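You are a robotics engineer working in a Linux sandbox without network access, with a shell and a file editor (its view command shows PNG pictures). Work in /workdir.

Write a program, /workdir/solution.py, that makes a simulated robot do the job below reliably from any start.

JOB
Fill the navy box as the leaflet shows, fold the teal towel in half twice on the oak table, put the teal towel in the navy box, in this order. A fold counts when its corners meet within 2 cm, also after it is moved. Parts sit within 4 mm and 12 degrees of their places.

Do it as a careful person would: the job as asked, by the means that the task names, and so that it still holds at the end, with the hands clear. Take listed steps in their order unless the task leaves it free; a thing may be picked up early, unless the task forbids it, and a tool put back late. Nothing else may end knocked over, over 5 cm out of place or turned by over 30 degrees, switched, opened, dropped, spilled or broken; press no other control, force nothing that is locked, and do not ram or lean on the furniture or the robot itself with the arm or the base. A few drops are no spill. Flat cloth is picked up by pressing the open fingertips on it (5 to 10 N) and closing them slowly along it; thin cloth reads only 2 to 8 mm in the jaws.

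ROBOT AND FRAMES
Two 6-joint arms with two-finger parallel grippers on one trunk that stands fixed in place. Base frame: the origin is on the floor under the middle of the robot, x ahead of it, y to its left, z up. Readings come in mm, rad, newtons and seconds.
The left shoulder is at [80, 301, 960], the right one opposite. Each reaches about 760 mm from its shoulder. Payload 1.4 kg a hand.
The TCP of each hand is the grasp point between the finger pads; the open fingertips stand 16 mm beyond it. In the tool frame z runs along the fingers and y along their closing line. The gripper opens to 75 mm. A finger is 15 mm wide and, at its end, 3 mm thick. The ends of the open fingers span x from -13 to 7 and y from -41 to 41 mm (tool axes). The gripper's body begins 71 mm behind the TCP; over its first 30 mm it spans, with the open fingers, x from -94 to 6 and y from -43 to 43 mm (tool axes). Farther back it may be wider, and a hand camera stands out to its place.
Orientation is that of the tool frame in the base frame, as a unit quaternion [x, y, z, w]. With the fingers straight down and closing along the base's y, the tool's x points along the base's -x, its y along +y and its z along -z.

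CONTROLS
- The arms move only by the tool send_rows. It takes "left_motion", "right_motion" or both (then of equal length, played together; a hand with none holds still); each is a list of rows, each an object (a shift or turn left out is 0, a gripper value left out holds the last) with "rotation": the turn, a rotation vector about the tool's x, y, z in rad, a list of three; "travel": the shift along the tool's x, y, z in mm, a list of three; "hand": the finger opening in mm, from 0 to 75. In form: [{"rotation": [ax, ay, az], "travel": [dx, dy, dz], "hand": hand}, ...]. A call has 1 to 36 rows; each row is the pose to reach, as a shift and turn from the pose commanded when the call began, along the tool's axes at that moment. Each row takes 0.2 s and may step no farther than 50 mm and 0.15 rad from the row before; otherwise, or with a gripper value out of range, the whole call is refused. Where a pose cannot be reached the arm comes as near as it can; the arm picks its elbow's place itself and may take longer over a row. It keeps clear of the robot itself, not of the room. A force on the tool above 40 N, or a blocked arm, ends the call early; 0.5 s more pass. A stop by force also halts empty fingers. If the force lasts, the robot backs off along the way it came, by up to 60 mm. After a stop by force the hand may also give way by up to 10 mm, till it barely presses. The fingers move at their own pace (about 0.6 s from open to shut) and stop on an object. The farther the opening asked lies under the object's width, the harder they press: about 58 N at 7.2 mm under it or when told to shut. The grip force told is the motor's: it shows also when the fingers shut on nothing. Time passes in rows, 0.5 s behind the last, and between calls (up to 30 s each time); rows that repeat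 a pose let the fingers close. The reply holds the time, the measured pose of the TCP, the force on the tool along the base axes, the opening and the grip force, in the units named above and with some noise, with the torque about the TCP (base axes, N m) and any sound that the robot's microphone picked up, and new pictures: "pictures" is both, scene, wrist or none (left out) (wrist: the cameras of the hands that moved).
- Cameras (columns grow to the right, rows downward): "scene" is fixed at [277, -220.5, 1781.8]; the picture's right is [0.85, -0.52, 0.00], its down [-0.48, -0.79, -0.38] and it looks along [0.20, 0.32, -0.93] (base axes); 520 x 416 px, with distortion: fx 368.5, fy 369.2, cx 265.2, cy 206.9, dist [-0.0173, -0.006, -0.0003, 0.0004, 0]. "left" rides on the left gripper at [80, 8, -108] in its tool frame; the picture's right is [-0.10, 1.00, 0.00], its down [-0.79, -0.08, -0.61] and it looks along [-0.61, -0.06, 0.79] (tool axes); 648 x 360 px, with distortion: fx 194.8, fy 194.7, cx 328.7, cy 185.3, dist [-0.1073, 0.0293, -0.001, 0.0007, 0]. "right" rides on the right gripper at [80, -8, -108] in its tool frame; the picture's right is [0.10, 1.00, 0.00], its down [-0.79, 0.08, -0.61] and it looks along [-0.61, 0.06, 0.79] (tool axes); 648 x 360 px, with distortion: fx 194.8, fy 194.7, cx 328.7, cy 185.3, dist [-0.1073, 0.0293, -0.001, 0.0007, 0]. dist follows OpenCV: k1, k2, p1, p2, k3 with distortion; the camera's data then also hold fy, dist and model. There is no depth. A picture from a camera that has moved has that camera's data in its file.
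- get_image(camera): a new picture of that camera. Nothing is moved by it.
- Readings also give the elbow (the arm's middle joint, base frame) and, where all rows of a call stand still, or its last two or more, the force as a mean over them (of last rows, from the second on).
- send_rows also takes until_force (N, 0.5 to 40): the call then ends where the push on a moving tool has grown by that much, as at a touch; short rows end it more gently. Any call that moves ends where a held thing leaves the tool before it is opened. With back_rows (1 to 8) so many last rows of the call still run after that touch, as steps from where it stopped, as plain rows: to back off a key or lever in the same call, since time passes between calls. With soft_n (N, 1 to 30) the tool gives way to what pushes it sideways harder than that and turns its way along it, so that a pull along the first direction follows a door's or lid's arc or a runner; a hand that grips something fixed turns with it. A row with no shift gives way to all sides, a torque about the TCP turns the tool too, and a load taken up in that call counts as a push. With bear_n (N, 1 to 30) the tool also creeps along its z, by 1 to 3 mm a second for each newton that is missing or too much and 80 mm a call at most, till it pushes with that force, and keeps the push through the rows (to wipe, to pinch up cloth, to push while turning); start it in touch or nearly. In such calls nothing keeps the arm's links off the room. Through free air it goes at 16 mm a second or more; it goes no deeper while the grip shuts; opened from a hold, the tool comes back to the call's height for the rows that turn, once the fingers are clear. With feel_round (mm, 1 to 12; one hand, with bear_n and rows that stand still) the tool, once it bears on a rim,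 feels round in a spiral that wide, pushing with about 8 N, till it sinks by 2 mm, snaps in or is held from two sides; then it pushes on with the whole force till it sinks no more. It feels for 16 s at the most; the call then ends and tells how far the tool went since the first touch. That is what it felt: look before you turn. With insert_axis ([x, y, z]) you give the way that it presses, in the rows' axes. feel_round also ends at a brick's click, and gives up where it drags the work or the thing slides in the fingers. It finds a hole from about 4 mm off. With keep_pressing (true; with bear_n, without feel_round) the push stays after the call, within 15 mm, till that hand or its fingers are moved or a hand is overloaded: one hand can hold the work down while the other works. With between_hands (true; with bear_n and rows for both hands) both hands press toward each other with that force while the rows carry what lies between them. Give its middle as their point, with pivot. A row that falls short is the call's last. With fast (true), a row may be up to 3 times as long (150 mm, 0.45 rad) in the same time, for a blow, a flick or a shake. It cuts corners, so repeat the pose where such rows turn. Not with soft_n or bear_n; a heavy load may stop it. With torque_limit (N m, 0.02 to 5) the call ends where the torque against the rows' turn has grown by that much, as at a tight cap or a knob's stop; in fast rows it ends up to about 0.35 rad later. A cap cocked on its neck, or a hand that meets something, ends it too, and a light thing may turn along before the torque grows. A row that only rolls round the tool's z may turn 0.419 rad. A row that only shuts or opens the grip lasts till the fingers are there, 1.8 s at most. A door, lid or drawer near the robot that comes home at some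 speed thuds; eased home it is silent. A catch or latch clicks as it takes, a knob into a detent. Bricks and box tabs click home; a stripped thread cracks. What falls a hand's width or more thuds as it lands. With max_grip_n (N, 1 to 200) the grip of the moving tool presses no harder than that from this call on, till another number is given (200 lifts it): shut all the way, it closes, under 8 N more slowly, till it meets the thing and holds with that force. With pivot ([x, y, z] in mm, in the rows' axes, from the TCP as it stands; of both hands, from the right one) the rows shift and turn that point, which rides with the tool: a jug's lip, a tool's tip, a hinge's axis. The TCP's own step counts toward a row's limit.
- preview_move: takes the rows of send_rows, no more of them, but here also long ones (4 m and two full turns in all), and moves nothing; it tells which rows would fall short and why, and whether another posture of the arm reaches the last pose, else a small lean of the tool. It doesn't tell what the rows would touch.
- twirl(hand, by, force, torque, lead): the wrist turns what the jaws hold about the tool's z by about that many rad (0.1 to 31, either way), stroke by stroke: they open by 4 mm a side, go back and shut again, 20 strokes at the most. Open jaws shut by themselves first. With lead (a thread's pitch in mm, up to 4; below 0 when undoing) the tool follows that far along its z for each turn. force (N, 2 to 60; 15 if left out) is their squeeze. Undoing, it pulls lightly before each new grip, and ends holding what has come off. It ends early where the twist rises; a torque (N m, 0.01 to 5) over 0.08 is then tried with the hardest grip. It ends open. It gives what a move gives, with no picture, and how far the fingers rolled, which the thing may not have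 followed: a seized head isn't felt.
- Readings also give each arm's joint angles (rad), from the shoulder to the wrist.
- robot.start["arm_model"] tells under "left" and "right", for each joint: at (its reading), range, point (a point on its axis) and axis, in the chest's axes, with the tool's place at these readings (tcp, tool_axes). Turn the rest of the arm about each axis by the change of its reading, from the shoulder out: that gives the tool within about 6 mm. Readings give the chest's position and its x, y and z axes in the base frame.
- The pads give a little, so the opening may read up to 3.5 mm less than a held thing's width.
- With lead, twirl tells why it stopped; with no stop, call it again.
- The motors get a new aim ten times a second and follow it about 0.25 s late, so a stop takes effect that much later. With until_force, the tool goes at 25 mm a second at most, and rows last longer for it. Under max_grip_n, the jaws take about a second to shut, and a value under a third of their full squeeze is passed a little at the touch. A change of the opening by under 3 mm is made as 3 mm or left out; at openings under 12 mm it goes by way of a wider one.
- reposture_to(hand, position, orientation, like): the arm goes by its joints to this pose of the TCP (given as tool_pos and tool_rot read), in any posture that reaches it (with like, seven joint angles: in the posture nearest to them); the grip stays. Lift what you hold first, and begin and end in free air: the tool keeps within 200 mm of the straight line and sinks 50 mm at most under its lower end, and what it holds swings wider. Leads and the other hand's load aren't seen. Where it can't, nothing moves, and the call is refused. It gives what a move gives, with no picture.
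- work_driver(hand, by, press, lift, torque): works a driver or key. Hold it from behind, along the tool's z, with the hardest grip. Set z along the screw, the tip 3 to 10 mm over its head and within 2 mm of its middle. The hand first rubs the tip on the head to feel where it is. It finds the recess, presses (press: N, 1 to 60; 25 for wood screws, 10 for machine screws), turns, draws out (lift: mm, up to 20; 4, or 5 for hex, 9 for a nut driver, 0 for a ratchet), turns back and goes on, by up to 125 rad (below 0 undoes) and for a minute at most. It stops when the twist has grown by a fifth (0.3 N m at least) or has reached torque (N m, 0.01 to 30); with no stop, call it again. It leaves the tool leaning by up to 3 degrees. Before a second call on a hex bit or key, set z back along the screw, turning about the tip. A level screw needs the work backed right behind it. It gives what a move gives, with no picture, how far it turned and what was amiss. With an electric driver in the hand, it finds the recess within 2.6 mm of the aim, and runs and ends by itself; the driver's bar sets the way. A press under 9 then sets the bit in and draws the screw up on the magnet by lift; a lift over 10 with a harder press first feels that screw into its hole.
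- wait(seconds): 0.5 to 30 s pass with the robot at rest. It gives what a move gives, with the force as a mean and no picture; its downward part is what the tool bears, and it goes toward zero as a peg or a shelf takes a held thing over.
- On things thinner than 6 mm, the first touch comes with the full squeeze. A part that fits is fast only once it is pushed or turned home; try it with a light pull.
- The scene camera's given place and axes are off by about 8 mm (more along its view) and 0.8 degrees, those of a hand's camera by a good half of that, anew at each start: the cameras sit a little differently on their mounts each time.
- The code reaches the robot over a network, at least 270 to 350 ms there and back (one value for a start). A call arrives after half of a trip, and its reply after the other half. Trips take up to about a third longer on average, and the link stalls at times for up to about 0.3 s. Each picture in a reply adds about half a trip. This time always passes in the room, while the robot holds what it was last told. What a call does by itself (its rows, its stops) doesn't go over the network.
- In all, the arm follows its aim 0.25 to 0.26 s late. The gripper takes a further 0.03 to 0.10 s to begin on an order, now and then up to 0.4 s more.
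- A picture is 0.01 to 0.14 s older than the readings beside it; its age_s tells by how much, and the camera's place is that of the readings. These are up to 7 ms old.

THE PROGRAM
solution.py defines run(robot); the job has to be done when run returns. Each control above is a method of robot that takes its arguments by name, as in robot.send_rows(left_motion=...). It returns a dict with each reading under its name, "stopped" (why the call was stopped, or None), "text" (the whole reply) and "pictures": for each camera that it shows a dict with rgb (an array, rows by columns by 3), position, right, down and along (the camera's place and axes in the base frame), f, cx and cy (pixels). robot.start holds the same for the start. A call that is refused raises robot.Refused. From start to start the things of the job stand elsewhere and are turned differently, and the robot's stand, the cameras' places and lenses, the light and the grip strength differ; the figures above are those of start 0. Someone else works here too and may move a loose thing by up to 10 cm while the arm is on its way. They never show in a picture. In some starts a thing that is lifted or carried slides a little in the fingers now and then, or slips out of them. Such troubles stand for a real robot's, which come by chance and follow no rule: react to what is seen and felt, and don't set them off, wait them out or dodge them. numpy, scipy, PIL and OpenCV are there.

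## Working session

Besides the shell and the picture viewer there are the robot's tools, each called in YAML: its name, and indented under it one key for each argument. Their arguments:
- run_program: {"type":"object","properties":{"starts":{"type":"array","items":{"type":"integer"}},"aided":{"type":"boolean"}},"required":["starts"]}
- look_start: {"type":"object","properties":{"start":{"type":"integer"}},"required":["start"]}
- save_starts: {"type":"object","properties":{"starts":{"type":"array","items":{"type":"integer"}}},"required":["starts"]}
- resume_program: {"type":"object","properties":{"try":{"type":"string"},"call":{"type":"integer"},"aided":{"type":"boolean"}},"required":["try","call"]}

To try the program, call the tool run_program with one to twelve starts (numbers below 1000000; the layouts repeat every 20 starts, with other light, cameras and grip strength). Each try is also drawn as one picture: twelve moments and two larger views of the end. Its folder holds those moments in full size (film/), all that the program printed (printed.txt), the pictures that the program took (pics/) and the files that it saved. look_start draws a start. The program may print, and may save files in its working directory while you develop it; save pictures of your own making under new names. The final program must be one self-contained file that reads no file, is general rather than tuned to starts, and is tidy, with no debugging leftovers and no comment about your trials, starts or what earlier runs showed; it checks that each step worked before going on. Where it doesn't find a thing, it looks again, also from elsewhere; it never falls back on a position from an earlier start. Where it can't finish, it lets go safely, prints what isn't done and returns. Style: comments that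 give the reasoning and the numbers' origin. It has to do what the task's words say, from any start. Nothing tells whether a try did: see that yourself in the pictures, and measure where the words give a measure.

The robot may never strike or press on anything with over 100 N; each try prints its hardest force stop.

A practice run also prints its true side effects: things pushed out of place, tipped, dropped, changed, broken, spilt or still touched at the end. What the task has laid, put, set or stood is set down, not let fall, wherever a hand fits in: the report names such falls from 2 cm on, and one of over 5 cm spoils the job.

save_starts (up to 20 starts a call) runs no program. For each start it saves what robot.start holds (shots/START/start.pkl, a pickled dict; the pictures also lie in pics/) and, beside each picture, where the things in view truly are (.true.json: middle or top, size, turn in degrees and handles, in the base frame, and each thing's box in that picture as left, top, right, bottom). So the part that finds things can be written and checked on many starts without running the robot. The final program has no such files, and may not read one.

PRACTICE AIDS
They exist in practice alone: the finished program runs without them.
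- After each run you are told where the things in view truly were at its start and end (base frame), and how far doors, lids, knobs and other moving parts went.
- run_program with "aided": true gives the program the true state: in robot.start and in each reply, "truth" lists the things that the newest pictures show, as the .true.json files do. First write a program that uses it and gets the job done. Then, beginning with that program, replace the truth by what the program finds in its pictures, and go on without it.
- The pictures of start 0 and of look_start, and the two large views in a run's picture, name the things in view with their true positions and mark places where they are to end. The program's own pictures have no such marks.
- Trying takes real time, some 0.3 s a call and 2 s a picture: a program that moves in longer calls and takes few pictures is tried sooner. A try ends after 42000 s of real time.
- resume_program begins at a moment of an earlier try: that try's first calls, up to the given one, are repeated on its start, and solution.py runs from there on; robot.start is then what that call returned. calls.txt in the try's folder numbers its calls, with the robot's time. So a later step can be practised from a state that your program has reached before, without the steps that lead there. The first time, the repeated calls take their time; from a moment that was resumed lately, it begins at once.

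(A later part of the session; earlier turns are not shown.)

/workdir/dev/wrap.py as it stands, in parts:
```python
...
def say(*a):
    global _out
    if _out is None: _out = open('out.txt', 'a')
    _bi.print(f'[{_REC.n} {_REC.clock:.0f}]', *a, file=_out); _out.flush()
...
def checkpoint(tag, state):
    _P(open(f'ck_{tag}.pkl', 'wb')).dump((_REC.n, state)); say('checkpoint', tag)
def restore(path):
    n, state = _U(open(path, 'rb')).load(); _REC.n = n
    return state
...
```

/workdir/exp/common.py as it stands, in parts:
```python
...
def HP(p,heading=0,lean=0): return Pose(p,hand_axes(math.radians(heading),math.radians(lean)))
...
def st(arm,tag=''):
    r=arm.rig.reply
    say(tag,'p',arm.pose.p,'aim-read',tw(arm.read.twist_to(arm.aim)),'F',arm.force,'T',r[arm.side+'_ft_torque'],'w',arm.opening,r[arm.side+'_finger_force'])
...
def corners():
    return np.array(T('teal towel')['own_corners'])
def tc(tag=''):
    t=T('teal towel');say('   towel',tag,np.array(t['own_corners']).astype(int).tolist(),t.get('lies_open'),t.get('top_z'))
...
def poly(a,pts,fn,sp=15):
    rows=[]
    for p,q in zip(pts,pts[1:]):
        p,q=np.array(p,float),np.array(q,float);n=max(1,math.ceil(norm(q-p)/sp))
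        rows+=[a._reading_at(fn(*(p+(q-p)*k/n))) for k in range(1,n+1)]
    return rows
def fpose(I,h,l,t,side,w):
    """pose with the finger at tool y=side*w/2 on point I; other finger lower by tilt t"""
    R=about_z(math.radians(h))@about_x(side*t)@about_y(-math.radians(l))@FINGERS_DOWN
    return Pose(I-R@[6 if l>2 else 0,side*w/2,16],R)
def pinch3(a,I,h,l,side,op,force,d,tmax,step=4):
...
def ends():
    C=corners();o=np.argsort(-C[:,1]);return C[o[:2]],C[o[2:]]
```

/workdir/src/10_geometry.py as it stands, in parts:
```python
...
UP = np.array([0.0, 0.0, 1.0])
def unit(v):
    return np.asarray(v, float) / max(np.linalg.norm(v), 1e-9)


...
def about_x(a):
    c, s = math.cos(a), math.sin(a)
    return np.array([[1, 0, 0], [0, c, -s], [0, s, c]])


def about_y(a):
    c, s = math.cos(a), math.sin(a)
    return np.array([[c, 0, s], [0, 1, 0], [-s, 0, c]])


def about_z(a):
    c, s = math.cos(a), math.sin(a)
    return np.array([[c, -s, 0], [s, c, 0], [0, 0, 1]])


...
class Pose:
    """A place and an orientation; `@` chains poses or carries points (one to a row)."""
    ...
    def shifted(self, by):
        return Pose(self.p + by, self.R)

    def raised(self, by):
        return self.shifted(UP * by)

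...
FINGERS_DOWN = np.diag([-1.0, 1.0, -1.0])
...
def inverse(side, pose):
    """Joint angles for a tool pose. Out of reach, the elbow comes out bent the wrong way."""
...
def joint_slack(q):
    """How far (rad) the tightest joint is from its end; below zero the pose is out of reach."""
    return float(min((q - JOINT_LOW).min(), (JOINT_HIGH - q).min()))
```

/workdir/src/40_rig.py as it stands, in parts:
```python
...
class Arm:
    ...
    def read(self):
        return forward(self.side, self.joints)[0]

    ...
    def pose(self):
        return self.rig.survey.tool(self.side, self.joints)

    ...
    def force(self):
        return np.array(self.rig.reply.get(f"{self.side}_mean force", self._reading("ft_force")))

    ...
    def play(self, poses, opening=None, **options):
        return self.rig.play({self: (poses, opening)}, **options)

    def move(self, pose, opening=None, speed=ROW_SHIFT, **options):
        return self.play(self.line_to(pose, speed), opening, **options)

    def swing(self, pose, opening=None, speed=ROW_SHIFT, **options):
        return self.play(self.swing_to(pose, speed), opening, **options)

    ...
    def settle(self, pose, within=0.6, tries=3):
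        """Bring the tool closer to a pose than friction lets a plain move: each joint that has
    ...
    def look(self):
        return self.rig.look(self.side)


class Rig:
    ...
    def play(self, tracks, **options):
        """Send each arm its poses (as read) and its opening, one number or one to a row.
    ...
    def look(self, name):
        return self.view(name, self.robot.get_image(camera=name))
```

```bash
cd /workdir && cat exp/common.py; echo ------; cat exp/e2.py; echo ------; cat exp/e7.py; echo -----; cat exp/e8.py; echo -----; cat exp/r.py; echo ----; cat dev/wrap.py dev/lib.py dev/pics.py dev/build.py; python3 dev/summ.py
```

```text
def T(name,k=0): return _REC.truth[name][k]
def HP(p,heading=0,lean=0): return Pose(p,hand_axes(math.radians(heading),math.radians(lean)))
def tw(a): return np.r_[np.degrees(a[:3]),a[3:]]
class St: pass
def calibrate(robot):
    s=St(); rig=s.rig=Rig(robot); S=rig.survey; L,R=rig.left,rig.right
    rig.play({R:(R.swing_to(HP([200,-560,950],-60)),75),L:(L.swing_to(HP([200,560,950],60)),75)})
    v=rig.look('scene')
    b=T('navy box')['centre'];k=T('wooden stock block')
    box=s.box=Landmark(INSERT_OUTLINE,hole_in_insert,Pose([b[0],b[1],740]),[1e-4,1e-4,1e-4,.01,.01,.01])
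    blk=s.blk=Landmark(BLOCK_OUTLINE,block_edges,Pose([*k['centre'][:2],740],about_z(np.radians(k['yaw']+90))),[1e-4,1e-4,.05,10,10,.01])
    say('scene',S.sight(v,box,20),S.sight(v,blk,20))
    for arm,mark,spots in ((R,box,[((-130,40,150),0,0),((-130,-60,110),-50,0),((-130,60,110),60,10),((-60,0,130),0,25),((-120,0,90),-80,10)]),
                           (L,blk,[((-70,0,170),0,0),((-60,60,130),-50,0),((-40,-20,130),70,10),((20,30,150),0,25)])):
        tc=np.array(T('teal towel')['centre']);vs=[]
        for dy in (60,110):
            arm.swing(HP([min(tc[0]-60,370),tc[1]+(dy if arm is L else -dy),860],-30 if arm is L else 30,10));vs.append(arm.look())
        for d,h,l in spots:
            arm.swing(HP(mark.pose@d,h,l));vs.append(arm.look())
        say(arm.side,'fingers',S.sight_fingers(vs),S.mount[arm.side].p)
        for n,v in enumerate(vs[2:]):
            pre=S.place(v).tool;ok=S.sight(v,mark,36 if n<3 else 12);say(ok,tw(pre.twist_to(v.tool)))
        if arm is R: R.swing(HP([300,-400,900],-20))
    say(blk.pose.p,k['centre'])
    return s

def st(arm,tag=''):
    r=arm.rig.reply
    say(tag,'p',arm.pose.p,'aim-read',tw(arm.read.twist_to(arm.aim)),'F',arm.force,'T',r[arm.side+'_ft_torque'],'w',arm.opening,r[arm.side+'_finger_force'])
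def tr(name,k=0):
    t=T(name,k);say('   truth',name,t.get('centre'),t.get('yaw'),t.get('tilt'),t.get('foot_top_z'),t.get('own_corners',''),t.get('lies_open',''),t.get('top_z',''))
def corners():
    return np.array(T('teal towel')['own_corners'])
def tc(tag=''):
    t=T('teal towel');say('   towel',tag,np.array(t['own_corners']).astype(int).tolist(),t.get('lies_open'),t.get('top_z'))
def pinch(arms,poses,op=40,press=6,step=4):
    rig=arms[0].rig
    rig.play({a:(a.swing_to(P.raised(40)),op) for a,P in zip(arms,poses)})
    rig.play({a:(a.line_to(P.raised(-3),10),op) for a,P in zip(arms,poses)})
    for a in arms: st(a,'touch')
    rig.play({a:([a.aim]*5,None) for a in arms},bear_n=press)
    for a in arms: st(a,'pressed')
    for k in range(3):
        w=max(a.opening for a in arms)
        ws=list(np.arange(w-step,3,-step))+[0,0]
        ok=rig.play({a:([a.aim]*len(ws),ws) for a in arms},bear_n=press)
        for a in arms: st(a,'shut')
        if ok: break
def tip(x,y,h,l,z=744):
    R=hand_axes(math.radians(h),math.radians(l));return Pose(np.array([x,y,z])-R@[6 if l>2 else -4.6 if l<-2 else 0,0,16],R)
def ordered():
    C=corners();m=C.mean(0);return {(('far' if c[0]>m[0] else 'near'),('left' if c[1]>m[1] else 'right')):c for c in C}
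def pinch2(a,P,op,force,side,step=4,log=True):
    """side: +1 -> the finger at tool +y stays still"""
    a.swing(P.raised(25),op);a.move(P.raised(-3),speed=10)
    for k in range(2):
        f=a.force[2]
        if f>force-1.2: break
        a.play([a.aim.raised(-(force-f)/.7)])
    f0=a.force[2];z0=a.pose.p[2]-P.p[2];stops=0
    for k in range(3):
        w=a.opening;ws=list(np.arange(w-step,3,-step))+[0,0];A=a.aim
        if a.play([A.shifted(A.R[:,1]*side*(w-max(x,3))/2) for x in ws],ws): break
        stops+=1;a.play([a.aim.raised(-force/1.0)])
    return f'F {f0:.1f} z {z0:.1f} stops {stops} w {a.opening} F {a.force[2]:.1f}'
def poly(a,pts,fn,sp=15):
    rows=[]
    for p,q in zip(pts,pts[1:]):
        p,q=np.array(p,float),np.array(q,float);n=max(1,math.ceil(norm(q-p)/sp))
        rows+=[a._reading_at(fn(*(p+(q-p)*k/n))) for k in range(1,n+1)]
    return rows
def fpose(I,h,l,t,side,w):
    """pose with the finger at tool y=side*w/2 on point I; other finger lower by tilt t"""
    R=about_z(math.radians(h))@about_x(side*t)@about_y(-math.radians(l))@FINGERS_DOWN
    return Pose(I-R@[6 if l>2 else 0,side*w/2,16],R)
def pinch3(a,I,h,l,side,op,force,d,tmax,step=4):
    tl=lambda w:math.asin(min(d/max(w,1),math.sin(math.radians(tmax))))
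    P=fpose(I,h,l,tl(op),side,op)
    a.swing(P.raised(25),op);a.move(P.raised(-3),speed=10)
    for k in range(2):
        f=a.force[2]
        if f>force-1.2: break
        a.play([a.aim.raised(-(force-f)/.7)])
    f0=a.force[2];Q=a.pose;zi=(Q@[6,side*op/2,16])[2];zo=(Q@[6,-side*op/2,16])[2];stops=0
    dz=a.aim.p[2]-a._reading_at(P).p[2]
    for k in range(3):
        w=a.opening;ws=list(np.arange(w-step,3,-step))+[0,0]
        rows=[];wl=[];last=a.aim
        for x in ws:
            q=a._reading_at(fpose(I,h,l,tl(max(x,6)),side,max(x,6)).raised(dz));n=math.ceil(norm(last.twist_to(q)[:3])/.12+1e-6)
            rows+=[last.blend(q,(j+1)/n) for j in range(n)];wl+=[x]*n;last=q
        if a.play(rows,wl): break
        stops+=1
    return f'F {f0:.1f} zi {zi:.1f} zo {zo:.1f} stops {stops} w {a.opening} F {a.force[2]:.1f}'
def ends():
    C=corners();o=np.argsort(-C[:,1]);return C[o[:2]],C[o[2:]]
------
def run(robot):
    s=calibrate(robot);checkpoint('cal',s)
    rig=s.rig;R=rig.right;L=rig.left;blk=s.blk;S=rig.survey
    G=Pose([1,59,25],hand_axes(0,0))
    L.swing((blk.pose@G).raised(70),44);v=L.look();say(S.sight(v,blk,8))
    L.move((blk.pose@G).raised(22));L.settle((blk.pose@G).raised(22),1);st(L,'above');v=L.look()
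    L.move((blk.pose@G).raised(-3),speed=6);st(L,'down')
    L.grip(0);st(L,'shut');L.look();tr('wooden stock block')
    P=L.pose
    for dz in(15,30,45,55):
        L.move(P.raised(dz),speed=6);st(L,f'lift{dz}');L.look();tr('wooden stock block')
    L.weigh();say(L.sag*1000)
    L.move(P.raised(28),speed=6);st(L,'comp');L.look();tr('wooden stock block')
    Q=Pose([430,0,740])@G
    for k in(1,2,3):
        L.move(P.blend(Q,k/3).raised(28),speed=20);st(L,'over');L.look();tr('wooden stock block');L.weigh();say(L.sag*1000)
    L.move(Q.raised(8),speed=5);st(L,'lower');L.look();tr('wooden stock block')
    L.sag*=0
    L.move(Q.raised(3),speed=4);st(L,'lower');L.look();tr('wooden stock block')
    L.grip(44);st(L,'open');L.move(Q.raised(70));L.look();tr('wooden stock block')
    L.swing(HP([300,350,900],0));rig.look('scene');tr('wooden stock block');tr('teal towel')
    s.blk2=Landmark(BLOCK_OUTLINE,block_edges,Pose([430,0,744]),[.02,.02,.05,10,10,3])
    checkpoint('moved',s)
------
def fold1(s,op=40,bite=36,xin=12,l=15,ymid=None,xn=None,zrel=9,stretch=4):
    rig=s.rig;R=rig.right;L=rig.left;sg={L:1,R:-1}
    L.swing(HP([300,350,900],0));rig.look('scene');C=ordered();tc()
    ex=unit((C['far','left']-C['near','left'])*[1,1,0]);ey=np.cross(UP,ex);h=math.degrees(math.atan2(ex[1],ex[0]))
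    I={a:(C['near',a.side]+ex*xin-ey*sg[a]*bite)*[1,1,0]+[0,0,744] for a in(L,R)}
    for a in(L,R): say(pinch3(a,I[a],h,l,-sg[a],op,7,1,4))
    m0=(I[L]+I[R])/2;half=norm(I[L]-I[R])/2+stretch-2
    m1=np.array([xn or m0[0],ymid or m0[1],744]);
    def f(a):
        def g(x,z,u):
            u=u/200;hh=h*(1-u);E=about_z(math.radians(hh))
            return fpose(m0+(m1-m0)*u+E@[x,sg[a]*half,z],hh,l+max(0,z-150)*.1,0,-sg[a],4)
        return g
    rig.play({a:(poly(a,[(0,0,0),(0,30,0),(40,120,0),(90,200,0),(70,262,0),(20,285,100),(-20,285,200)],f(a),28),0) for a in(L,R)});tc();st(L);st(R)
    rig.play({a:(poly(a,[(-20,285,200),(-20,262,200),(10,242,200),(55,205,200),(125,140,200),(140,125,200),(120,115,200),(80,90,200)],f(a),14),0) for a in(L,R)});L.look();R.look();tc()
    C=corners();low=C[C[:,2]<760];B={a:low[np.argmax(low[:,1]*sg[a])] for a in(L,R)}
    ey=unit((B[L]-B[R])*[1,1,0]);ex=np.cross(ey,UP);h2=math.degrees(math.atan2(ex[1],ex[0]));mb=(B[L]+B[R])/2*[1,1,0]+[0,0,744]
    def f2(a):
        def g(u,z):
            u=u/70
            return fpose((m1+[80,sg[a]*half,0])*(1-u)+u*(mb+ex*(xin+4)+ey*sg[a]*half)+UP*z,h2*u,l,0,-sg[a],4)
        return g
    rig.play({a:(poly(a,[(0,90),(50,50),(70,zrel+6),(70,zrel)],f2(a),8),0) for a in(L,R)});L.look();R.look();tc();st(L);st(R)
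    rig.play({a:([a.aim.shifted(ey*sg[a]*w/2) for w in (10,20,30,40)],[13,23,33,43]) for a in(L,R)});tc()
    rig.play({a:(a.line_to(a.pose.shifted([0,0,80]),15),None) for a in(L,R)});L.look();R.look()
    R.swing(HP([330,-330,900],0,0));rig.look('scene');tc('up')
    checkpoint('f1',s)
-----
def fold2(s,xin=55,bite=30,op=40,force=7):
    rig=s.rig;R=rig.right;L=rig.left
    rig.look('scene');C=corners();cl=C[C[:,1]>C[:,1].mean()].mean(0);cr=C[C[:,1]<C[:,1].mean()].mean(0)
    ey=unit((cl-cr)*[1,1,0]);ex=np.cross(ey,UP);h=math.degrees(math.atan2(ex[1],ex[0]));W=norm(cl-cr)
    l=15
    p=cl+ex*xin-ey*(bite-op/2)
    say(pinch2(L,tip(*p[:2],h,l),op,force,-1));L.look()
    f=lambda y,z:tip(*(cl+ex*xin-ey*y)[:2],h,l+y/W*10,744+z)
    pts=[(bite,0),(bite+5,30),(70,90),(130,140),(190,155),(250,135),(300,90),(W-bite,45),(W-bite+5,20)]
    for a,b in((0,1),(1,3),(3,5),(5,7),(7,8)):
        L.play(poly(L,pts[a:b+1],f,12),0);L.look();R.look();tc(pts[b]);st(L)
    checkpoint('f2held',s)
    L.play([L.aim.shifted(-ey*w/2) for w in(12,24,36)],[14,26,38]);L.look();R.look();tc('open')
    L.move(L.pose.shifted(-ey*20+UP*50),speed=8);L.look();R.look();tc('out')
    L.swing(HP([330,200,900],0));rig.look('scene');tc()
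    checkpoint('f2',s)
-----
def run(robot):
    s=restore('/workdir/runs/007_start3/ck_cal.pkl');fold1(s,ymid=58,xn=345)
    rig=s.rig;R=rig.right;L=rig.left
    L.swing(HP([380,220,830],0));L.look()
    for xin,op,bite,force,d,tmax in [(45,56,46,9,6,22),(45,44,34,9,6,22)]:
        el,er=ends();cl=el.mean(0);ey=unit((cl-er.mean(0))*[1,1,0]);ex=np.cross(ey,UP);h=math.degrees(math.atan2(ex[1],ex[0]))
        I=(el[np.argmax(el[:,1])]+ex*xin-ey*bite)*[1,1,0]+[0,0,741+d]
        txt=pinch3(L,I,h,12,-1,op,force,d,tmax);Q=L.pose;L.look()
        L.move(Q.raised(90).shifted(-ey*25),speed=12);L.look();w=L.opening;up=ends()[0]
        L.move(Q.raised(4),speed=12);L.play([L.aim.shifted(ey*x/2) for x in(12,24,36)],[14,26,38]);L.move(L.pose.raised(60));L.look()
        say(xin,op,bite,force,d,tmax,'|',txt,'| up w',w,up[:,2],'after',ends()[0].tolist())
----


# ================================================================ DEV WRAPPER (not in the final program)
import pickle as _pickle, sys as _sys, types as _types, traceback as _tb, os as _os, time as _time, builtins as _bi, io as _io
np.set_printoptions(precision=2, suppress=True, linewidth=200)
_out = None
def say(*a):
    global _out
    if _out is None: _out = open('out.txt', 'a')
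    _bi.print(f'[{_REC.n} {_REC.clock:.0f}]', *a, file=_out); _out.flush()
class _P(_pickle.Pickler):
    def persistent_id(self, o):
        if isinstance(o, Rec): return 'robot'
        if isinstance(o, (type, _types.FunctionType)) and globals().get(getattr(o, '__name__', '')) is o and getattr(o, '__module__', None) == __name__: return 'g:' + o.__name__
class _U(_pickle.Unpickler):
    def persistent_load(self, k): return _REC if k == 'robot' else globals()[k[2:]]
def checkpoint(tag, state):
    _P(open(f'ck_{tag}.pkl', 'wb')).dump((_REC.n, state)); say('checkpoint', tag)
def restore(path):
    n, state = _U(open(path, 'rb')).load(); _REC.n = n
    return state
class Rec:
    def __init__(s, robot):
        s.r = robot; s.n = 0; s.start = robot.start; s.Refused = robot.Refused; s.clock = 0; s.truth = {}
        s.f = open('log.pkl', 'wb'); s.note('start', {}, robot.start)
    def note(s, name, kw, r):
        s.clock = r.get('clock', s.clock)
        if r.get('pictures'):
            seen = {}
            for t in r.get('truth', []) or []:
                if 'top' in t: continue
                seen.setdefault(t['name'], []).append(t)
            s.truth.update(seen); s.seen = seen
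        q = dict(r); q['pictures'] = {k: {**v, 'rgb': cv2.imencode('.png', v['rgb'])[1]} for k, v in (r.get('pictures') or {}).items()}
        _pickle.dump((s.n, name, kw, q), s.f); s.f.flush()
    def __getattr__(s, name):
        f = getattr(s.r, name)
        def g(**kw):
            r = f(**kw)
            if name != 'preview_move' or True: s.n += 1
            s.note(name, kw, r)
            if name == 'send_rows' and (r['stopped'] or 'out of reach' in r['text']):
                say('  !', r['stopped'], [l for l in r['text'].split('\n') if 'out of reach' in l])
            return r
        return g
_real_run = run
def run(robot):
    global _REC
    _REC = Rec(robot); t0 = _time.time()
    try: _real_run(_REC)
    except Exception: say(_tb.format_exc()); _bi.print(_tb.format_exc()[-400:])
    say('real', round(_time.time() - t0))
import glob,pickle,sys,json
for _f in sorted(glob.glob('/workdir/src/*.py')): exec(compile(open(_f).read(),_f,'exec'))
from show import mont,lab,scat
np.set_printoptions(precision=2,suppress=True,linewidth=170)
def load(run):
    import os
    f=open(glob.glob(f'/workdir/runs/{run}*/log.pkl')[0],'rb');L=[]
    while True:
        try: n,name,kw,r=pickle.load(f)
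        except EOFError: return L
        for v in r['pictures'].values(): v['rgb']=cv2.imdecode(v['rgb'],1)
        if name=='get_image': r={**L[-1][3],**r}
        L.append((n,name,kw,r))
def mk(r,h):
    v=View(h,r['pictures'][h])
    if h!='scene':
        v.joints=joints_of(h,r[h+'_joint angles']);v.read=forward(h,v.joints)[0];v.opening=r[h+'_gripper_width']
    return v
def old(run):
    return pickle.load(open(f'/workdir/runs/{run}/log.pkl','rb'))
def top(v,pose,z,xr,yr,sc=3):
    xs=np.arange(xr[0],xr[1],1/sc);ys=np.arange(yr[1],yr[0],-1/sc)
    P=np.stack(np.broadcast_arrays(xs[None,:],ys[:,None],z),-1)
    return np.clip(v.colours(v.project(pose@P)),0,255).astype(np.uint8)[...,::-1].copy()
"""python3 dev/pics.py run cols scale cams n n-m ... [crop=x0,y0,x1,y1] [scrop=...]"""
from lib import *
L=load(sys.argv[1]);cams=sys.argv[4];crop={};ns=[]
for x in sys.argv[5:]:
    if '=' in x: crop[x.split('=')[0]]=[int(v) for v in x.split('=')[1].split(',')]
    else: ns+=list(range(int(x.split('-')[0]),int(x.split('-')[-1])+1))
ims=[];sc=float(sys.argv[3])
for n,name,kw,r in L:
    if n in ns:
        for h,p in r['pictures'].items():
            if h[0] not in cams: continue
            im=p['rgb'][...,::-1];c=crop.get('scrop' if h=='scene' else 'crop')
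            if c: im=im[c[1]:c[3],c[0]:c[2]]
            ims.append(lab(cv2.resize(im,None,fx=sc,fy=sc,interpolation=cv2.INTER_CUBIC if sc>1 else cv2.INTER_AREA),f'{n}{h[0]}'))
mont(ims,int(sys.argv[2]))
"""python3 dev/build.py [final | exp files...]"""
import glob,sys
s=''.join(open(f).read() for f in sorted(glob.glob('/workdir/src/*.py')))
if sys.argv[1:]!=['final']:
    for f in sys.argv[1:]: s+='\n\n'+open(f).read()
    s+=open('/workdir/dev/wrap.py').read()
compile(s,'solution.py','exec')
open('/workdir/solution.py','w').write(s);print(len(s.split('\n')),'lines')
--- 0 cam [ 277.  -220.5 1781.8] 368.5 (416, 520, 3) 194.8 (360, 648, 3) L [321.5, 312.5, 1020.8] R [271.3, -15.2, 960.1] chest [0.2, -0.0, 959.8]
    whi[735, 385, 761] yel[394, 487, 761] pin[489, 522, 761] towel [[357, -129], [635, -141], [638, 240], [360, 252]] oak ta[690, 50, 740]-90 navy b[611, -285, 746]-90 wooden[491, 372, 751]-91 navy b[550, -285, 757]-90
--- 1 cam [ 209.9 -186.8 1794.6] 424.5 (416, 520, 3) 194.8 (360, 648, 3) L [183.6, 524.8, 992.9] R [272.9, -15.1, 959.8] chest [-0.0, 0.1, 960.1]
    whi[305, 432, 761] yel[629, 479, 761] pin[480, 465, 773] towel [[383, -45], [662, -53], [658, 328], [379, 335]] oak ta[640, 100, 740]-90 navy b[561, -235, 746]-90 navy b[500, -235, 757]-90 wooden[475, 432, 751]-90
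--- 2 cam [ -11.1  -59.1 2179.8] 552.8 (416, 520, 3) 194.8 (360, 648, 3) L [187.2, 526.5, 960.8] R [272.6, -9.1, 980.9] chest [0.1, -0.1, 960.0]
    whi[267, 434, 761] yel[591, 507, 761] pin[339, 548, 761] towel [[508, -109], [523, 271], [245, 292], [230, -88]] oak ta[540, 50, 740]-90 navy b[461, -285, 746]-90 navy b[400, -285, 757]-90 wooden[458, 356, 751]-92
--- 3 cam [ 258.7 -137.7 1833.4] 412.9 (416, 520, 3) 194.8 (360, 648, 3) L [208.1, 513.7, 990.8] R [271.4, -19.1, 960.6] chest [0.2, -0.0, 959.8]
    whi[634, 341, 761] yel[635, 433, 761] pin[538, 486, 761] towel [[342, -109], [620, -105], [601, 275], [322, 271]] oak ta[640, 50, 740]-90 navy b[561, -285, 746]-90 wooden[457, 370, 751]-92 navy b[500, -285, 757]-90
--- 4 cam [   7.8 -284.4 2085.7] 552.8 (416, 520, 3) 194.8 (360, 648, 3) L [162.5, 541.5, 960.3] R [269.7, 36.2, 959.9] chest [-0.1, 0.1, 960.1]
    whi[363, 558, 761] yel[232, 397, 761] pin[465, 548, 761] towel [[231, -76], [510, -69], [485, 311], [207, 303]] oak ta[540, 100, 740]-90 navy b[461, -235, 746]-90 wooden[407, 414, 751]-98 navy b[400, -235, 757]-90 leafle[702, 101, 873]-86
--- 5 cam [ 362.6 -742.7 1504.9] 394.4 (416, 520, 3) 194.8 (360, 648, 3) L [226.0, 499.1, 1020.0] R [268.6, -42.3, 961.0] chest [-0.1, -0.1, 959.9]
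    whi[637, 289, 761] yel[678, 412, 761] pin[405, 460, 761] towel [[385, -174], [663, -184], [662, 197], [384, 207]] oak ta[640, 0, 740]-90 navy b[561, -335, 746]-90 wooden[475, 332, 751]-90 navy b[500, -335, 757]-90
--- 6 cam [ 293.2 -264.4 1808.8] 350.3 (416, 520, 3) 194.8 (360, 648, 3) L [223.6, 505.9, 1001.1] R [267.8, -52.1, 1007.8] chest [0.1, -0.1, 959.8]
    whi[732, 383, 761] yel[488, 523, 761] pin[414, 453, 761] towel [[637, -194], [659, 185], [382, 212], [360, -168]] oak ta[640, 0, 740]-90 navy b[561, -335, 746]-90 wooden[475, 332, 751]-90 navy b[500, -335, 757]-90
--- 7 cam [  40.5 -415.5 1869.8] 388.4 (416, 520, 3) 194.8 (360, 648, 3) L [314.1, 351.7, 958.8] R [276.8, -280.6, 1015.9] chest [-0.0, -0.1, 960.0]
    whi[679, 74, 761] yel[656, -32, 761] pin[439, 84, 761] towel [[559, -538], [580, -158], [302, -132], [282, -512]] oak ta[590, -350, 740]-90 navy b[511, -685, 746]-90 wooden[384, -30, 751]-88
--- 8 cam [ 151.4 -100.2 1833.7] 468.4 (416, 520, 3) 194.8 (360, 648, 3) L [352.4, 354.7, 959.9] R [271.1, -42.0, 961.0] chest [0.0, -0.1, 960.0]
    whi[649, 503, 761] yel[612, 366, 761] pin[415, 590, 761] towel [[372, -101], [651, -96], [630, 284], [352, 279]] oak ta[590, 50, 740]-90 navy b[511, -285, 746]-90 wooden[421, 379, 751]-90 navy b[450, -285, 757]-90
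--- 9 cam [  97.8  319.1 1852.8] 371.0 (416, 520, 3) 194.8 (360, 648, 3) L [283.3, 275.8, 1015.5] R [271.4, 16.9, 960.2] chest [-0.0, 0.1, 960.0]
    whi[271, 455, 761] yel[720, 427, 761] pin[629, 578, 761] towel [[277, -64], [555, -53], [526, 326], [248, 315]] oak ta[590, 100, 740]-90 navy b[511, -235, 746]-90 wooden[429, 411, 751]-88 navy b[450, -235, 757]-90
--- 10 cam [ 309.5  667.9 1629.2] 399.1 (416, 520, 3) 194.8 (360, 648, 3) L [227.5, 497.7, 1012.7] R [317.0, -102.8, 960.5] chest [0.0, -0.1, 960.1]
    whi[520, 450, 761] yel[711, 340, 761] pin[628, 258, 761] towel [[686, -160], [698, 220], [421, 240], [409, -141]] oak ta[640, 0, 740]-90 navy b[561, -335, 746]-90 navy b[500, -335, 757]-90 wooden[458, 324, 751]-92
--- 11 cam [-150.2 1451.1 1730. ] 552.8 (416, 520, 3) 194.8 (360, 648, 3) L [331.2, 349.2, 960.0] R [270.6, -22.6, 960.5] chest [-0.1, 0.2, 960.0]
    whi[678, 444, 761] yel[605, 315, 761] pin[340, 525, 761] towel [[307, -129], [585, -140], [586, 240], [308, 251]] oak ta[590, 50, 740]-90 navy b[511, -285, 746]-90 wooden[425, 382, 751]-90 navy b[450, -285, 757]-90
--- 12 cam [  97.4  229.5 1842.4] 425.8 (416, 520, 3) 194.8 (360, 648, 3) L [170.9, 535.4, 1006.6] R [270.2, 38.8, 959.7] chest [0.1, -0.1, 959.8]
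    whi[381, 582, 761] yel[665, 368, 761] pin[597, 580, 761] towel [[327, -85], [605, -95], [604, 286], [326, 296]] oak ta[590, 100, 740]-90 navy b[511, -235, 746]-90 wooden[418, 413, 751]-95 navy b[450, -235, 757]-90
--- 13 cam [ 148.4  224.  2183.3] 552.8 (416, 520, 3) 194.8 (360, 648, 3) L [206.6, 515.2, 987.6] R [269.5, -35.5, 960.9] chest [0.1, -0.0, 960.1]
    whi[630, 428, 761] yel[341, 489, 761] pin[379, 405, 773] towel [[435, -123], [713, -110], [682, 269], [404, 256]] oak ta[640, 50, 740]-90 navy b[561, -285, 746]-90 navy b[500, -285, 757]-90 wooden[452, 369, 751]-93
--- 14 cam [ 169.7   70.3 1833.8] 402.6 (416, 520, 3) 194.8 (360, 648, 3) L [210.7, 515.5, 993.6] R [269.2, -45.8, 1001.1] chest [0.1, 0.1, 959.8]
    whi[672, 378, 761] yel[424, 549, 761] pin[599, 331, 761] towel [[368, -114], [647, -118], [638, 263], [360, 267]] oak ta[590, 50, 740]-90 navy b[511, -285, 746]-90 wooden[425, 382, 751]-90 navy b[450, -285, 757]-90
--- 15 cam [-455.8 -778.9 2124.2] 552.8 (416, 520, 3) 194.8 (360, 648, 3) L [168.9, 536.1, 1019.6] R [271.9, 23.4, 960.1] chest [0.0, 0.1, 959.9]
    whi[537, 347, 761] yel[559, 453, 761] pin[316, 575, 761] towel [[290, -42], [568, -50], [565, 331], [287, 339]] oak ta[540, 100, 740]-90 navy b[461, -235, 746]-90 navy b[400, -235, 757]-90 wooden[375, 432, 751]-90 leafle[690, 87, 873]-89
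--- 16 cam [ -43.4  275.6 2110.1] 552.8 (416, 520, 3) 194.8 (360, 648, 3) L [201.3, 520.9, 959.5] R [272.6, -19.7, 960.1] chest [0.1, -0.1, 960.3]
    whi[693, 350, 761] yel[616, 491, 761] pin[372, 510, 761] towel [[331, -129], [609, -137], [606, 244], [328, 252]] oak ta[590, 50, 740]-90 navy b[511, -285, 746]-90 wooden[425, 382, 751]-90 navy b[450, -285, 757]-90
--- 17 cam [ 254.4   43.7 1831.5] 389.7 (416, 520, 3) 194.8 (360, 648, 3) L [211.7, 513.1, 962.4] R [268.2, -51.1, 959.9] chest [0.2, -0.1, 960.0]
    whi[365, 292, 761] yel[588, 487, 761] pin[456, 528, 761] towel [[706, -129], [714, 251], [437, 267], [429, -113]] oak ta[690, 50, 740]-90 navy b[611, -285, 746]-90 navy b[550, -285, 757]-90 wooden[545, 360, 751]-85
--- 18 cam [ 140.2 -154.2 2189.6] 552.8 (416, 520, 3) 194.8 (360, 648, 3) L [217.8, 510.5, 1012.2] R [266.5, -60.7, 960.4] chest [-0.1, 0.0, 960.0]
    whi[493, 465, 761] yel[663, 346, 761] pin[360, 454, 761] towel [[348, -178], [626, -153], [578, 224], [301, 200]] oak ta[640, 0, 740]-90 navy b[561, -335, 746]-90 navy b[500, -335, 757]-90 wooden[475, 332, 751]-90
--- 19 cam [  69.4  -55.8 1817.9] 440.5 (416, 520, 3) 194.8 (360, 648, 3) L [175.9, 534.0, 985.1] R [272.1, 1.6, 960.3] chest [-0.0, 0.0, 960.0]
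    whi[636, 490, 761] yel[420, 573, 761] pin[538, 363, 761] towel [[253, -49], [531, -48], [516, 332], [238, 331]] oak ta[540, 100, 740]-90 navy b[461, -235, 746]-90 wooden[334, 425, 751]-87 navy b[400, -235, 757]-90
```

View /workdir/start0/pics/000_scene.png

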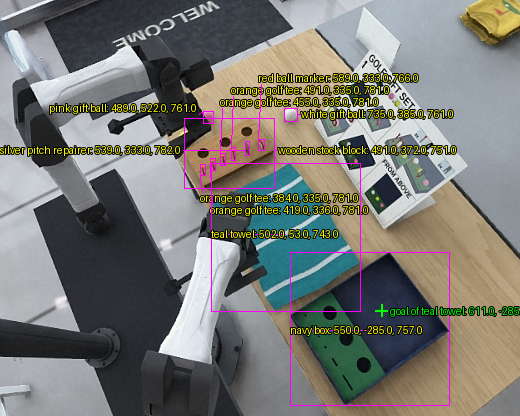

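```bash
cd /workdir
cat > exp/e9.py <<'E'
def fold2b(s,xin=60,op=44,bite=34,force=9,d=6,tmax=22,l=12,yb=-95,xn=350):
    rig=s.rig;R=rig.right;L=rig.left
    L.swing(HP([300,330,900],-50,20));rig.look('scene');tc()
    el,er=ends();ey=unit((el.mean(0)-er.mean(0))*[1,1,0]);ex=np.cross(ey,UP);h=math.degrees(math.atan2(ex[1],ex[0]))
    I=(er[np.argmin(er[:,1])]+ex*xin+ey*bite)*[1,1,0]+[0,0,741+d]
    say(pinch3(R,I,h,l,1,op,force,d,tmax));R.look()
    O=np.array([xn+xin,yb,747.])
    def f(u,z,k,t):
        k=k/100
        return fpose((I-ey*bite)*(1-k)+O*k+[0,u,z],h*(1-k),l+max(0,z-150)*.05,math.radians(t),1,4)
    def go(pts,sp):
        R.play(poly(R,pts,f,sp),0);R.look();L.look();tc(pts[-1]);st(R)
    go([(bite,0,0,22),(bite+3,30,0,20),(70,130,0,10),(110,240,30,0)],20)
    go([(110,240,30,0),(90,330,70,0),(30,372,100,0),(-20,372,100,0)],24)
    go([(-20,372,100,0),(-15,345,100,0),(15,322,100,0),(60,280,100,0)],12)
    go([(60,280,100,0),(180,170,100,0),(192,158,100,0)],14)
    go([(192,158,100,0),(160,148,100,5),(120,125,100,15)],12)
    checkpoint('f2mid',s)
    C=corners();low=C[np.argsort(C[:,2])[:2]];b=low.mean(0);say('bottom',low)
    O[:2]=b[0]+xin,b[1]
    go([(120+yb-b[1],125,100,15),(75,85,100,25),(50,50,100,30),(bite+2,24,100,30)],8)
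    checkpoint('f2held',s)
    A=R.aim
    R.play([A.shifted(-A.R[:,1]*w/2*0+UP*w*.25) for w in(10,20,30,40)],[15,25,35,45]);R.look();L.look();tc('open')
    R.move(R.pose.shifted([0,-25,60]),speed=10);R.look();L.look();tc('out')
    checkpoint('f2',s)
E
cat > exp/r.py <<'E'
def run(robot):
    s=restore('/workdir/runs/016_start3/ck_f1.pkl');fold2b(s)
E
python3 dev/build.py exp/common.py exp/e9.py exp/r.py; ls runs | tail -3
```

```text
979 lines
014_start3
015_start3
016_start3
```

resume_program:
  try: "016_start3"
  call: 52
  aided: true

```text
start 3: the program ran to its end; ended at 114 s after 9 calls; force stops 0; side effects: none; picture: runs/017_start3/film.png
truly, at the start (base frame, mm): white gift ball middle [634.0, 341.0, 761.0], turned -126.0 degrees; yellow gift ball middle [635.0, 433.0, 761.0], turned 81.0 degrees; pink gift ball middle [538.0, 486.0, 761.0], turned 173.0 degrees; orange golf tee middle [349.0, 337.0, 781.0], turned -92.0 degrees; orange golf tee middle [384.0, 337.0, 781.0], turned -92.0 degrees; orange golf tee middle [420.0, 335.0, 781.0], turned -92.0 degrees; orange golf tee middle [456.0, 334.0, 781.0], turned -92.0 degrees; silver pitch repairer middle [504.0, 331.0, 782.0], turned -92.0 degrees; red ball marker middle [554.0, 329.0, 766.0], turned -92.0 degrees; teal towel middle [476.0, 81.0, 743.0], its own corners [[322.0, 271.0, 743.0], [342.0, -109.0, 743.0], [620.0, -105.0, 743.0], [601.0, 275.0, 745.0]], 100% lying open; oak table top [640.0, 50.0, 740.0], turned -90.0 degrees; navy box top [561.0, -285.0, 746.0], turned -90.0 degrees; wooden stock block middle [457.0, 370.0, 751.0], turned -92.0 degrees; navy box middle [500.0, -285.0, 757.0], turned -90.0 degrees
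truly, at the end (base frame, mm): white gift ball middle [634.0, 341.0, 761.0], turned -126.0 degrees; yellow gift ball middle [635.0, 433.0, 761.0], turned 81.0 degrees; pink gift ball middle [538.0, 486.0, 761.0], turned 173.0 degrees; orange golf tee middle [349.0, 337.0, 781.0], turned -92.0 degrees; orange golf tee middle [384.0, 337.0, 781.0], turned -92.0 degrees; orange golf tee middle [420.0, 335.0, 781.0], turned -92.0 degrees; orange golf tee middle [456.0, 334.0, 781.0], turned -92.0 degrees; silver pitch repairer middle [504.0, 331.0, 782.0], turned -92.0 degrees; red ball marker middle [554.0, 329.0, 766.0], turned -92.0 degrees; teal towel middle [428.0, 63.0, 746.0], its own corners [[372.0, 245.0, 749.0], [362.0, -119.0, 746.0], [358.0, -123.0, 743.0], [375.0, 256.0, 743.0]], 53% lying open; oak table top [640.0, 50.0, 740.0], turned -90.0 degrees; navy box top [555.0, -111.0, 753.0], turned -91.0 degrees; wooden stock block middle [457.0, 370.0, 751.0], turned -92.0 degrees; navy box middle [494.0, -110.0, 765.0], turned -91.0 degrees
k();L.look();tc(pts[-1]);st(R)
           ~~~~^^^^^^^^^^^^
  File "solution.py", line 868, in poly
    rows+=[a._reading_at(fn(*(p+(q-p)*k/n))) for k in range(1,n+1)]
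           ~~~~~~~~~~~~~^^^^^^^^^^^^^^^^^^^^
  File "solution.py", line 693, in _reading_at
    raise Trouble(f"the {self.side} arm cannot reach {np.round(pose.p)}")
<run_path>.Trouble: the right arm cannot reach [ 408.  -14. 1058.]
```

```bash
cd /workdir && cat runs/017_start3/out.txt | cut -c1-260 | head -20; python3 dev/pics.py 017 3 0.6 lrs 53-62
```

```text
[54 101]    towel  [[372, 244, 749], [351, -117, 749], [346, -124, 743], [375, 256, 743]] 0.53 762.0
[57 109] F 17.7 zi 770.3 zo 766.3 stops 0 w 5.5 F 16.1
[59 113]   ! stopped in row 15 (right hand): the held thing left the tool; the commanded pose is now the measured one []
[61 113]    towel (110, 240, 30, 0) [[372, 245, 749], [362, -119, 746], [358, -123, 743], [375, 256, 743]] 0.53 761.0
[61 113]  p [410.01 -17.61 992.77] aim-read [0. 0. 0. 0. 0. 0.] F [-0.1 -0.2 -0.2] T [0.02, -0.02, 0.02] w 0.0 11.2
[61 113] Traceback (most recent call last):
  File "solution.py", line 976, in run
    try: _real_run(_REC)
         ~~~~~~~~~^^^^^^
  File "solution.py", line 926, in run
    s=restore('/workdir/runs/016_start3/ck_f1.pkl');fold2b(s)
                                                    ~~~~~~^^^
  File "solution.py", line 910, in fold2b
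    go([(110,240,30,0),(90,330,70,0),(30,372,100,0),(-20,372,100,0)],24)
    ~~^^^^^^^^^^^^^^^^^^^^^^^^^^^^^^^^^^^^^^^^^^^^^^^^^^^^^^^^^^^^^^^^^^
  File "solution.py", line 908, in go
    R.play(poly(R,pts,f,sp),0);R.look();L.look();tc(pts[-1]);st(R)
           ~~~~^^^^^^^^^^^^
  File "solution.py", line 868, in poly
    rows+=[a._reading_at(fn(*(p+(q-p)*k/n))) for k in range(1,n+1)]
```

View /workdir/view/a.png

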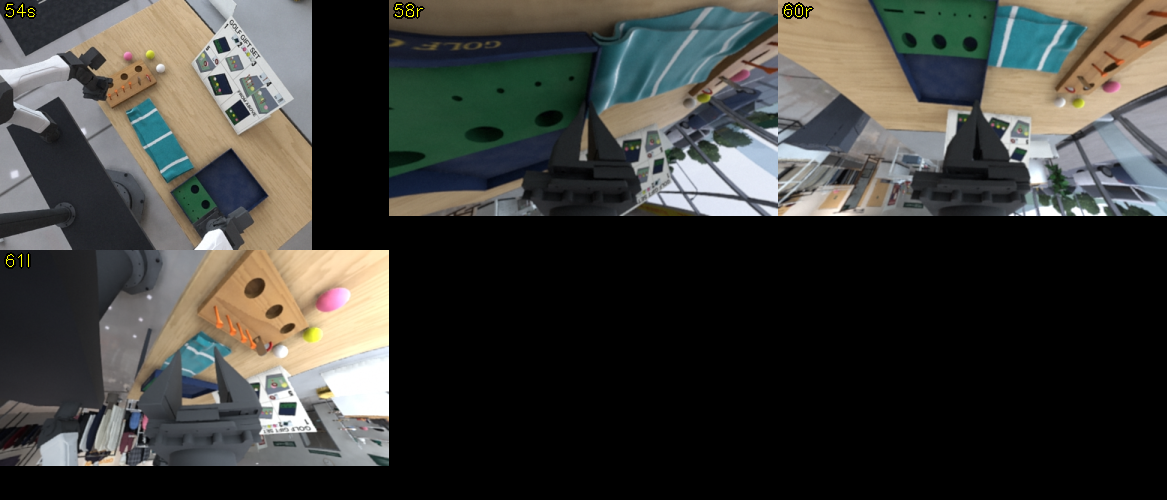

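```bash
cd /workdir
cat > dev/x.py <<'E'
from lib import *
def fpose(I,h,l,t,side,w):
    R=about_z(math.radians(h))@about_x(side*t)@about_y(-math.radians(l))@FINGERS_DOWN
    return Pose(I-R@[6 if l>2 else 0,side*w/2,16],R)
for x in (310,410,470):
  for y,z in ((-115,1120),(-40,1030),(95,905),(-60,770),(-520,1120),(-310,905)):
    print(x,y,z,[ [round(joint_slack(inverse('right',fpose(np.array([x,y,z]),0,l,math.radians(t),1,4))),2) for t in (0,25,50,70)] for l in (12,25)])
E
python3 dev/x.py
```

```text
310 -115 1120 [[-0.44, 0.0, 0.33, 0.38], [-0.12, 0.25, 0.61, 0.55]]
310 -40 1030 [[-0.0, 0.45, 0.88, 0.58], [0.22, 0.66, 0.86, 0.54]]
310 95 905 [[0.21, 0.91, 0.95, 0.7], [0.44, 1.03, 0.79, 0.55]]
310 -60 770 [[1.04, 0.72, 0.52, 0.36], [0.85, 0.51, 0.31, -0.16]]
310 -520 1120 [[-0.75, -1.24, -1.62, -1.89], [-0.19, -1.02, -1.46, -1.76]]
310 -310 905 [[0.64, 0.57, 0.36, 0.03], [0.72, 0.76, 0.58, 0.29]]
410 -115 1120 [[-1.16, -0.51, 0.24, 0.37], [-0.64, 0.21, 0.63, 0.53]]
410 -40 1030 [[-0.73, 0.32, 0.81, 0.51], [0.15, 0.63, 1.0, 0.73]]
410 95 905 [[-0.96, 0.62, 1.01, 0.78], [0.08, 0.92, 1.03, 0.77]]
410 -60 770 [[0.88, 1.16, 0.79, 0.47], [1.2, 0.9, 0.72, 0.32]]
410 -520 1120 [[-1.28, -1.57, -1.72, -1.98], [-0.89, -1.3, -1.5, -1.81]]
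410 -310 905 [[0.59, 0.54, 0.36, 0.0], [0.89, 0.86, 0.59, 0.28]]
470 -115 1120 [[-1.47, -1.13, 0.02, 0.37], [-1.11, -0.11, 0.58, 0.53]]
470 -40 1030 [[-1.21, -0.09, 0.68, 0.49], [-0.66, 0.54, 0.96, 0.7]]
470 95 905 [[-1.35, 0.07, 0.82, 0.72], [-0.94, 0.61, 1.09, 0.83]]
470 -60 770 [[0.68, 1.03, 0.77, 0.46], [1.04, 1.17, 0.92, 0.55]]
470 -520 1120 [[-1.57, -1.8, -1.95, -2.03], [-1.24, -1.54, -1.71, -1.81]]
470 -310 905 [[0.49, 0.44, 0.28, -0.08], [0.85, 0.83, 0.6, 0.27]]
```

```bash
cd /workdir && python3 - <<'E'
s=open('exp/common.py').read()
s=s.replace("""    a.swing(P.raised(25),op);a.move(P.raised(-3),speed=10)
    for k in range(2):
        f=a.force[2]
        if f>force-1.2: break
        a.play([a.aim.raised(-(force-f)/.7)])
    f0=a.force[2];Q""","""    a.swing(P.raised(70),op);a.move(P.raised(42));a.settle(P.raised(42),1.5,1);a.move(P.raised(-3),speed=10)
    for k in range(2):
        f=a.force[2]
        if f>force-1.2: break
        a.play([a.aim.raised(-(force-f)/.7)])
    f0=a.force[2];Q""")
open('exp/common.py','w').write(s)
s=open('exp/e9.py').read()
a=s.index("    go([(bite,0,0,22)");b=s.index("    checkpoint('f2mid'")
s=s[:a]+"""    go([(bite,0,0,22),(bite+3,30,0,22),(70,130,0,25),(110,240,30,35)],20)
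    go([(110,240,30,35),(90,330,70,48),(30,368,100,52),(-20,368,100,52)],24)
    go([(-20,368,100,52),(-15,345,100,50),(15,322,100,48),(60,280,100,42)],12)
    go([(60,280,100,42),(180,170,100,32),(192,158,100,30)],14)
    go([(192,158,100,30),(160,148,100,30),(120,125,100,30)],12)
"""+s[b:]
s=s.replace("125,100,15),(75,85,100,25)","125,100,30),(75,85,100,30)").replace("l+max(0,z-150)*.05","l")
s=s.replace("HP([300,330,900],-50,20)","HP([230,200,830],-45,35)").replace("rig.look('scene');tc()\n    el","rig.look('scene');tc()\n    el")
open('exp/e9.py','w').write(s)
E
python3 dev/build.py exp/common.py exp/e9.py exp/r.py
```

```text
979 lines
```

resume_program:
  try: "016_start3"
  call: 52
  aided: true

```text
start 3: the program ran to its end; ended at 147 s after 34 calls; force stops 0; side effects: none; picture: runs/018_start3/film.png
truly, at the start (base frame, mm): white gift ball middle [634.0, 341.0, 761.0], turned -126.0 degrees; yellow gift ball middle [635.0, 433.0, 761.0], turned 81.0 degrees; pink gift ball middle [538.0, 486.0, 761.0], turned 173.0 degrees; orange golf tee middle [349.0, 337.0, 781.0], turned -92.0 degrees; orange golf tee middle [384.0, 337.0, 781.0], turned -92.0 degrees; orange golf tee middle [420.0, 335.0, 781.0], turned -92.0 degrees; orange golf tee middle [456.0, 334.0, 781.0], turned -92.0 degrees; silver pitch repairer middle [504.0, 331.0, 782.0], turned -92.0 degrees; red ball marker middle [554.0, 329.0, 766.0], turned -92.0 degrees; teal towel middle [476.0, 81.0, 743.0], its own corners [[322.0, 271.0, 743.0], [342.0, -109.0, 743.0], [620.0, -105.0, 743.0], [601.0, 275.0, 745.0]], 100% lying open; oak table top [640.0, 50.0, 740.0], turned -90.0 degrees; navy box top [561.0, -285.0, 746.0], turned -90.0 degrees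; wooden stock block middle [457.0, 370.0, 751.0], turned -92.0 degrees; navy box middle [500.0, -285.0, 757.0], turned -90.0 degrees
truly, at the end (base frame, mm): white gift ball middle [634.0, 341.0, 761.0], turned -126.0 degrees; yellow gift ball middle [635.0, 433.0, 761.0], turned 81.0 degrees; pink gift ball middle [538.0, 486.0, 761.0], turned 173.0 degrees; orange golf tee middle [349.0, 337.0, 781.0], turned -92.0 degrees; orange golf tee middle [384.0, 337.0, 781.0], turned -92.0 degrees; orange golf tee middle [420.0, 335.0, 781.0], turned -92.0 degrees; orange golf tee middle [456.0, 334.0, 781.0], turned -92.0 degrees; silver pitch repairer middle [504.0, 331.0, 782.0], turned -92.0 degrees; red ball marker middle [554.0, 329.0, 766.0], turned -92.0 degrees; teal towel middle [407.0, -44.0, 756.0], its own corners [[304.0, -146.0, 743.0], [353.0, -118.0, 760.0], [354.0, -96.0, 751.0], [380.0, -122.0, 743.0]], 29% lying open; oak table top [640.0, 50.0, 740.0], turned -90.0 degrees; navy box top [561.0, -285.0, 746.0], turned -90.0 degrees; navy box middle [500.0, -285.0, 757.0], turned -90.0 degrees; wooden stock block middle [457.0, 370.0, 751.0], turned -92.0 degrees
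```

```bash
cd /workdir && cat runs/018_start3/out.txt | cut -c1-200 | grep -v aim-read| head -30; python3 dev/pics.py 018 4 0.5 r 53-120
```

```text
[54 100]    towel  [[372, 244, 749], [351, -117, 749], [346, -124, 743], [375, 256, 743]] 0.53 762.0
[61 114] F 10.3 zi 748.4 zo 742.4 stops 0 w 4.7 F 7.3
[65 118]    towel (110, 240, 30, 35) [[355, 183, 750], [361, -41, 984], [372, -53, 968], [360, 193, 743]] 0.29 992.0
[68 122]    towel (-20, 368, 100, 52) [[291, -137, 771], [359, -141, 1118], [383, -159, 1098], [372, -109, 743]] 0.09 1122.0
[71 126]    towel (60, 280, 100, 42) [[300, -140, 743], [362, -64, 1038], [384, -81, 1019], [373, -110, 742]] 0.18 1041.0
[74 131]    towel (192, 158, 100, 30) [[303, -142, 743], [365, 72, 920], [384, 54, 905], [375, -111, 743]] 0.35 920.0
[77 134]    towel (120, 125, 100, 30) [[304, -143, 743], [364, 2, 879], [376, -12, 850], [376, -118, 743]] 0.31 882.0
[77 134] checkpoint f2mid
[77 134] bottom [[ 304. -143.  743.]
 [ 376. -118.  743.]]
[80 140]    towel (36, 24, 100, 30) [[304, -145, 743], [360, -118, 778], [355, -96, 754], [379, -121, 743]] 0.29 799.0
[80 140] checkpoint f2held
[83 143]    towel open [[304, -146, 743], [357, -117, 760], [354, -96, 751], [380, -122, 743]] 0.29 807.0
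[86 146]    towel out [[304, -146, 743], [353, -118, 760], [354, -96, 751], [380, -122, 743]] 0.29 803.0
[86 146] checkpoint f2
[86 146] real 132
```

```bash
cd /workdir && python3 dev/pics.py 018 4 0.5 lr 62 64-65 67-68 70-71 73-74 76 79 85-86 crop=80,0,568,330
```

```text
(no output)
```

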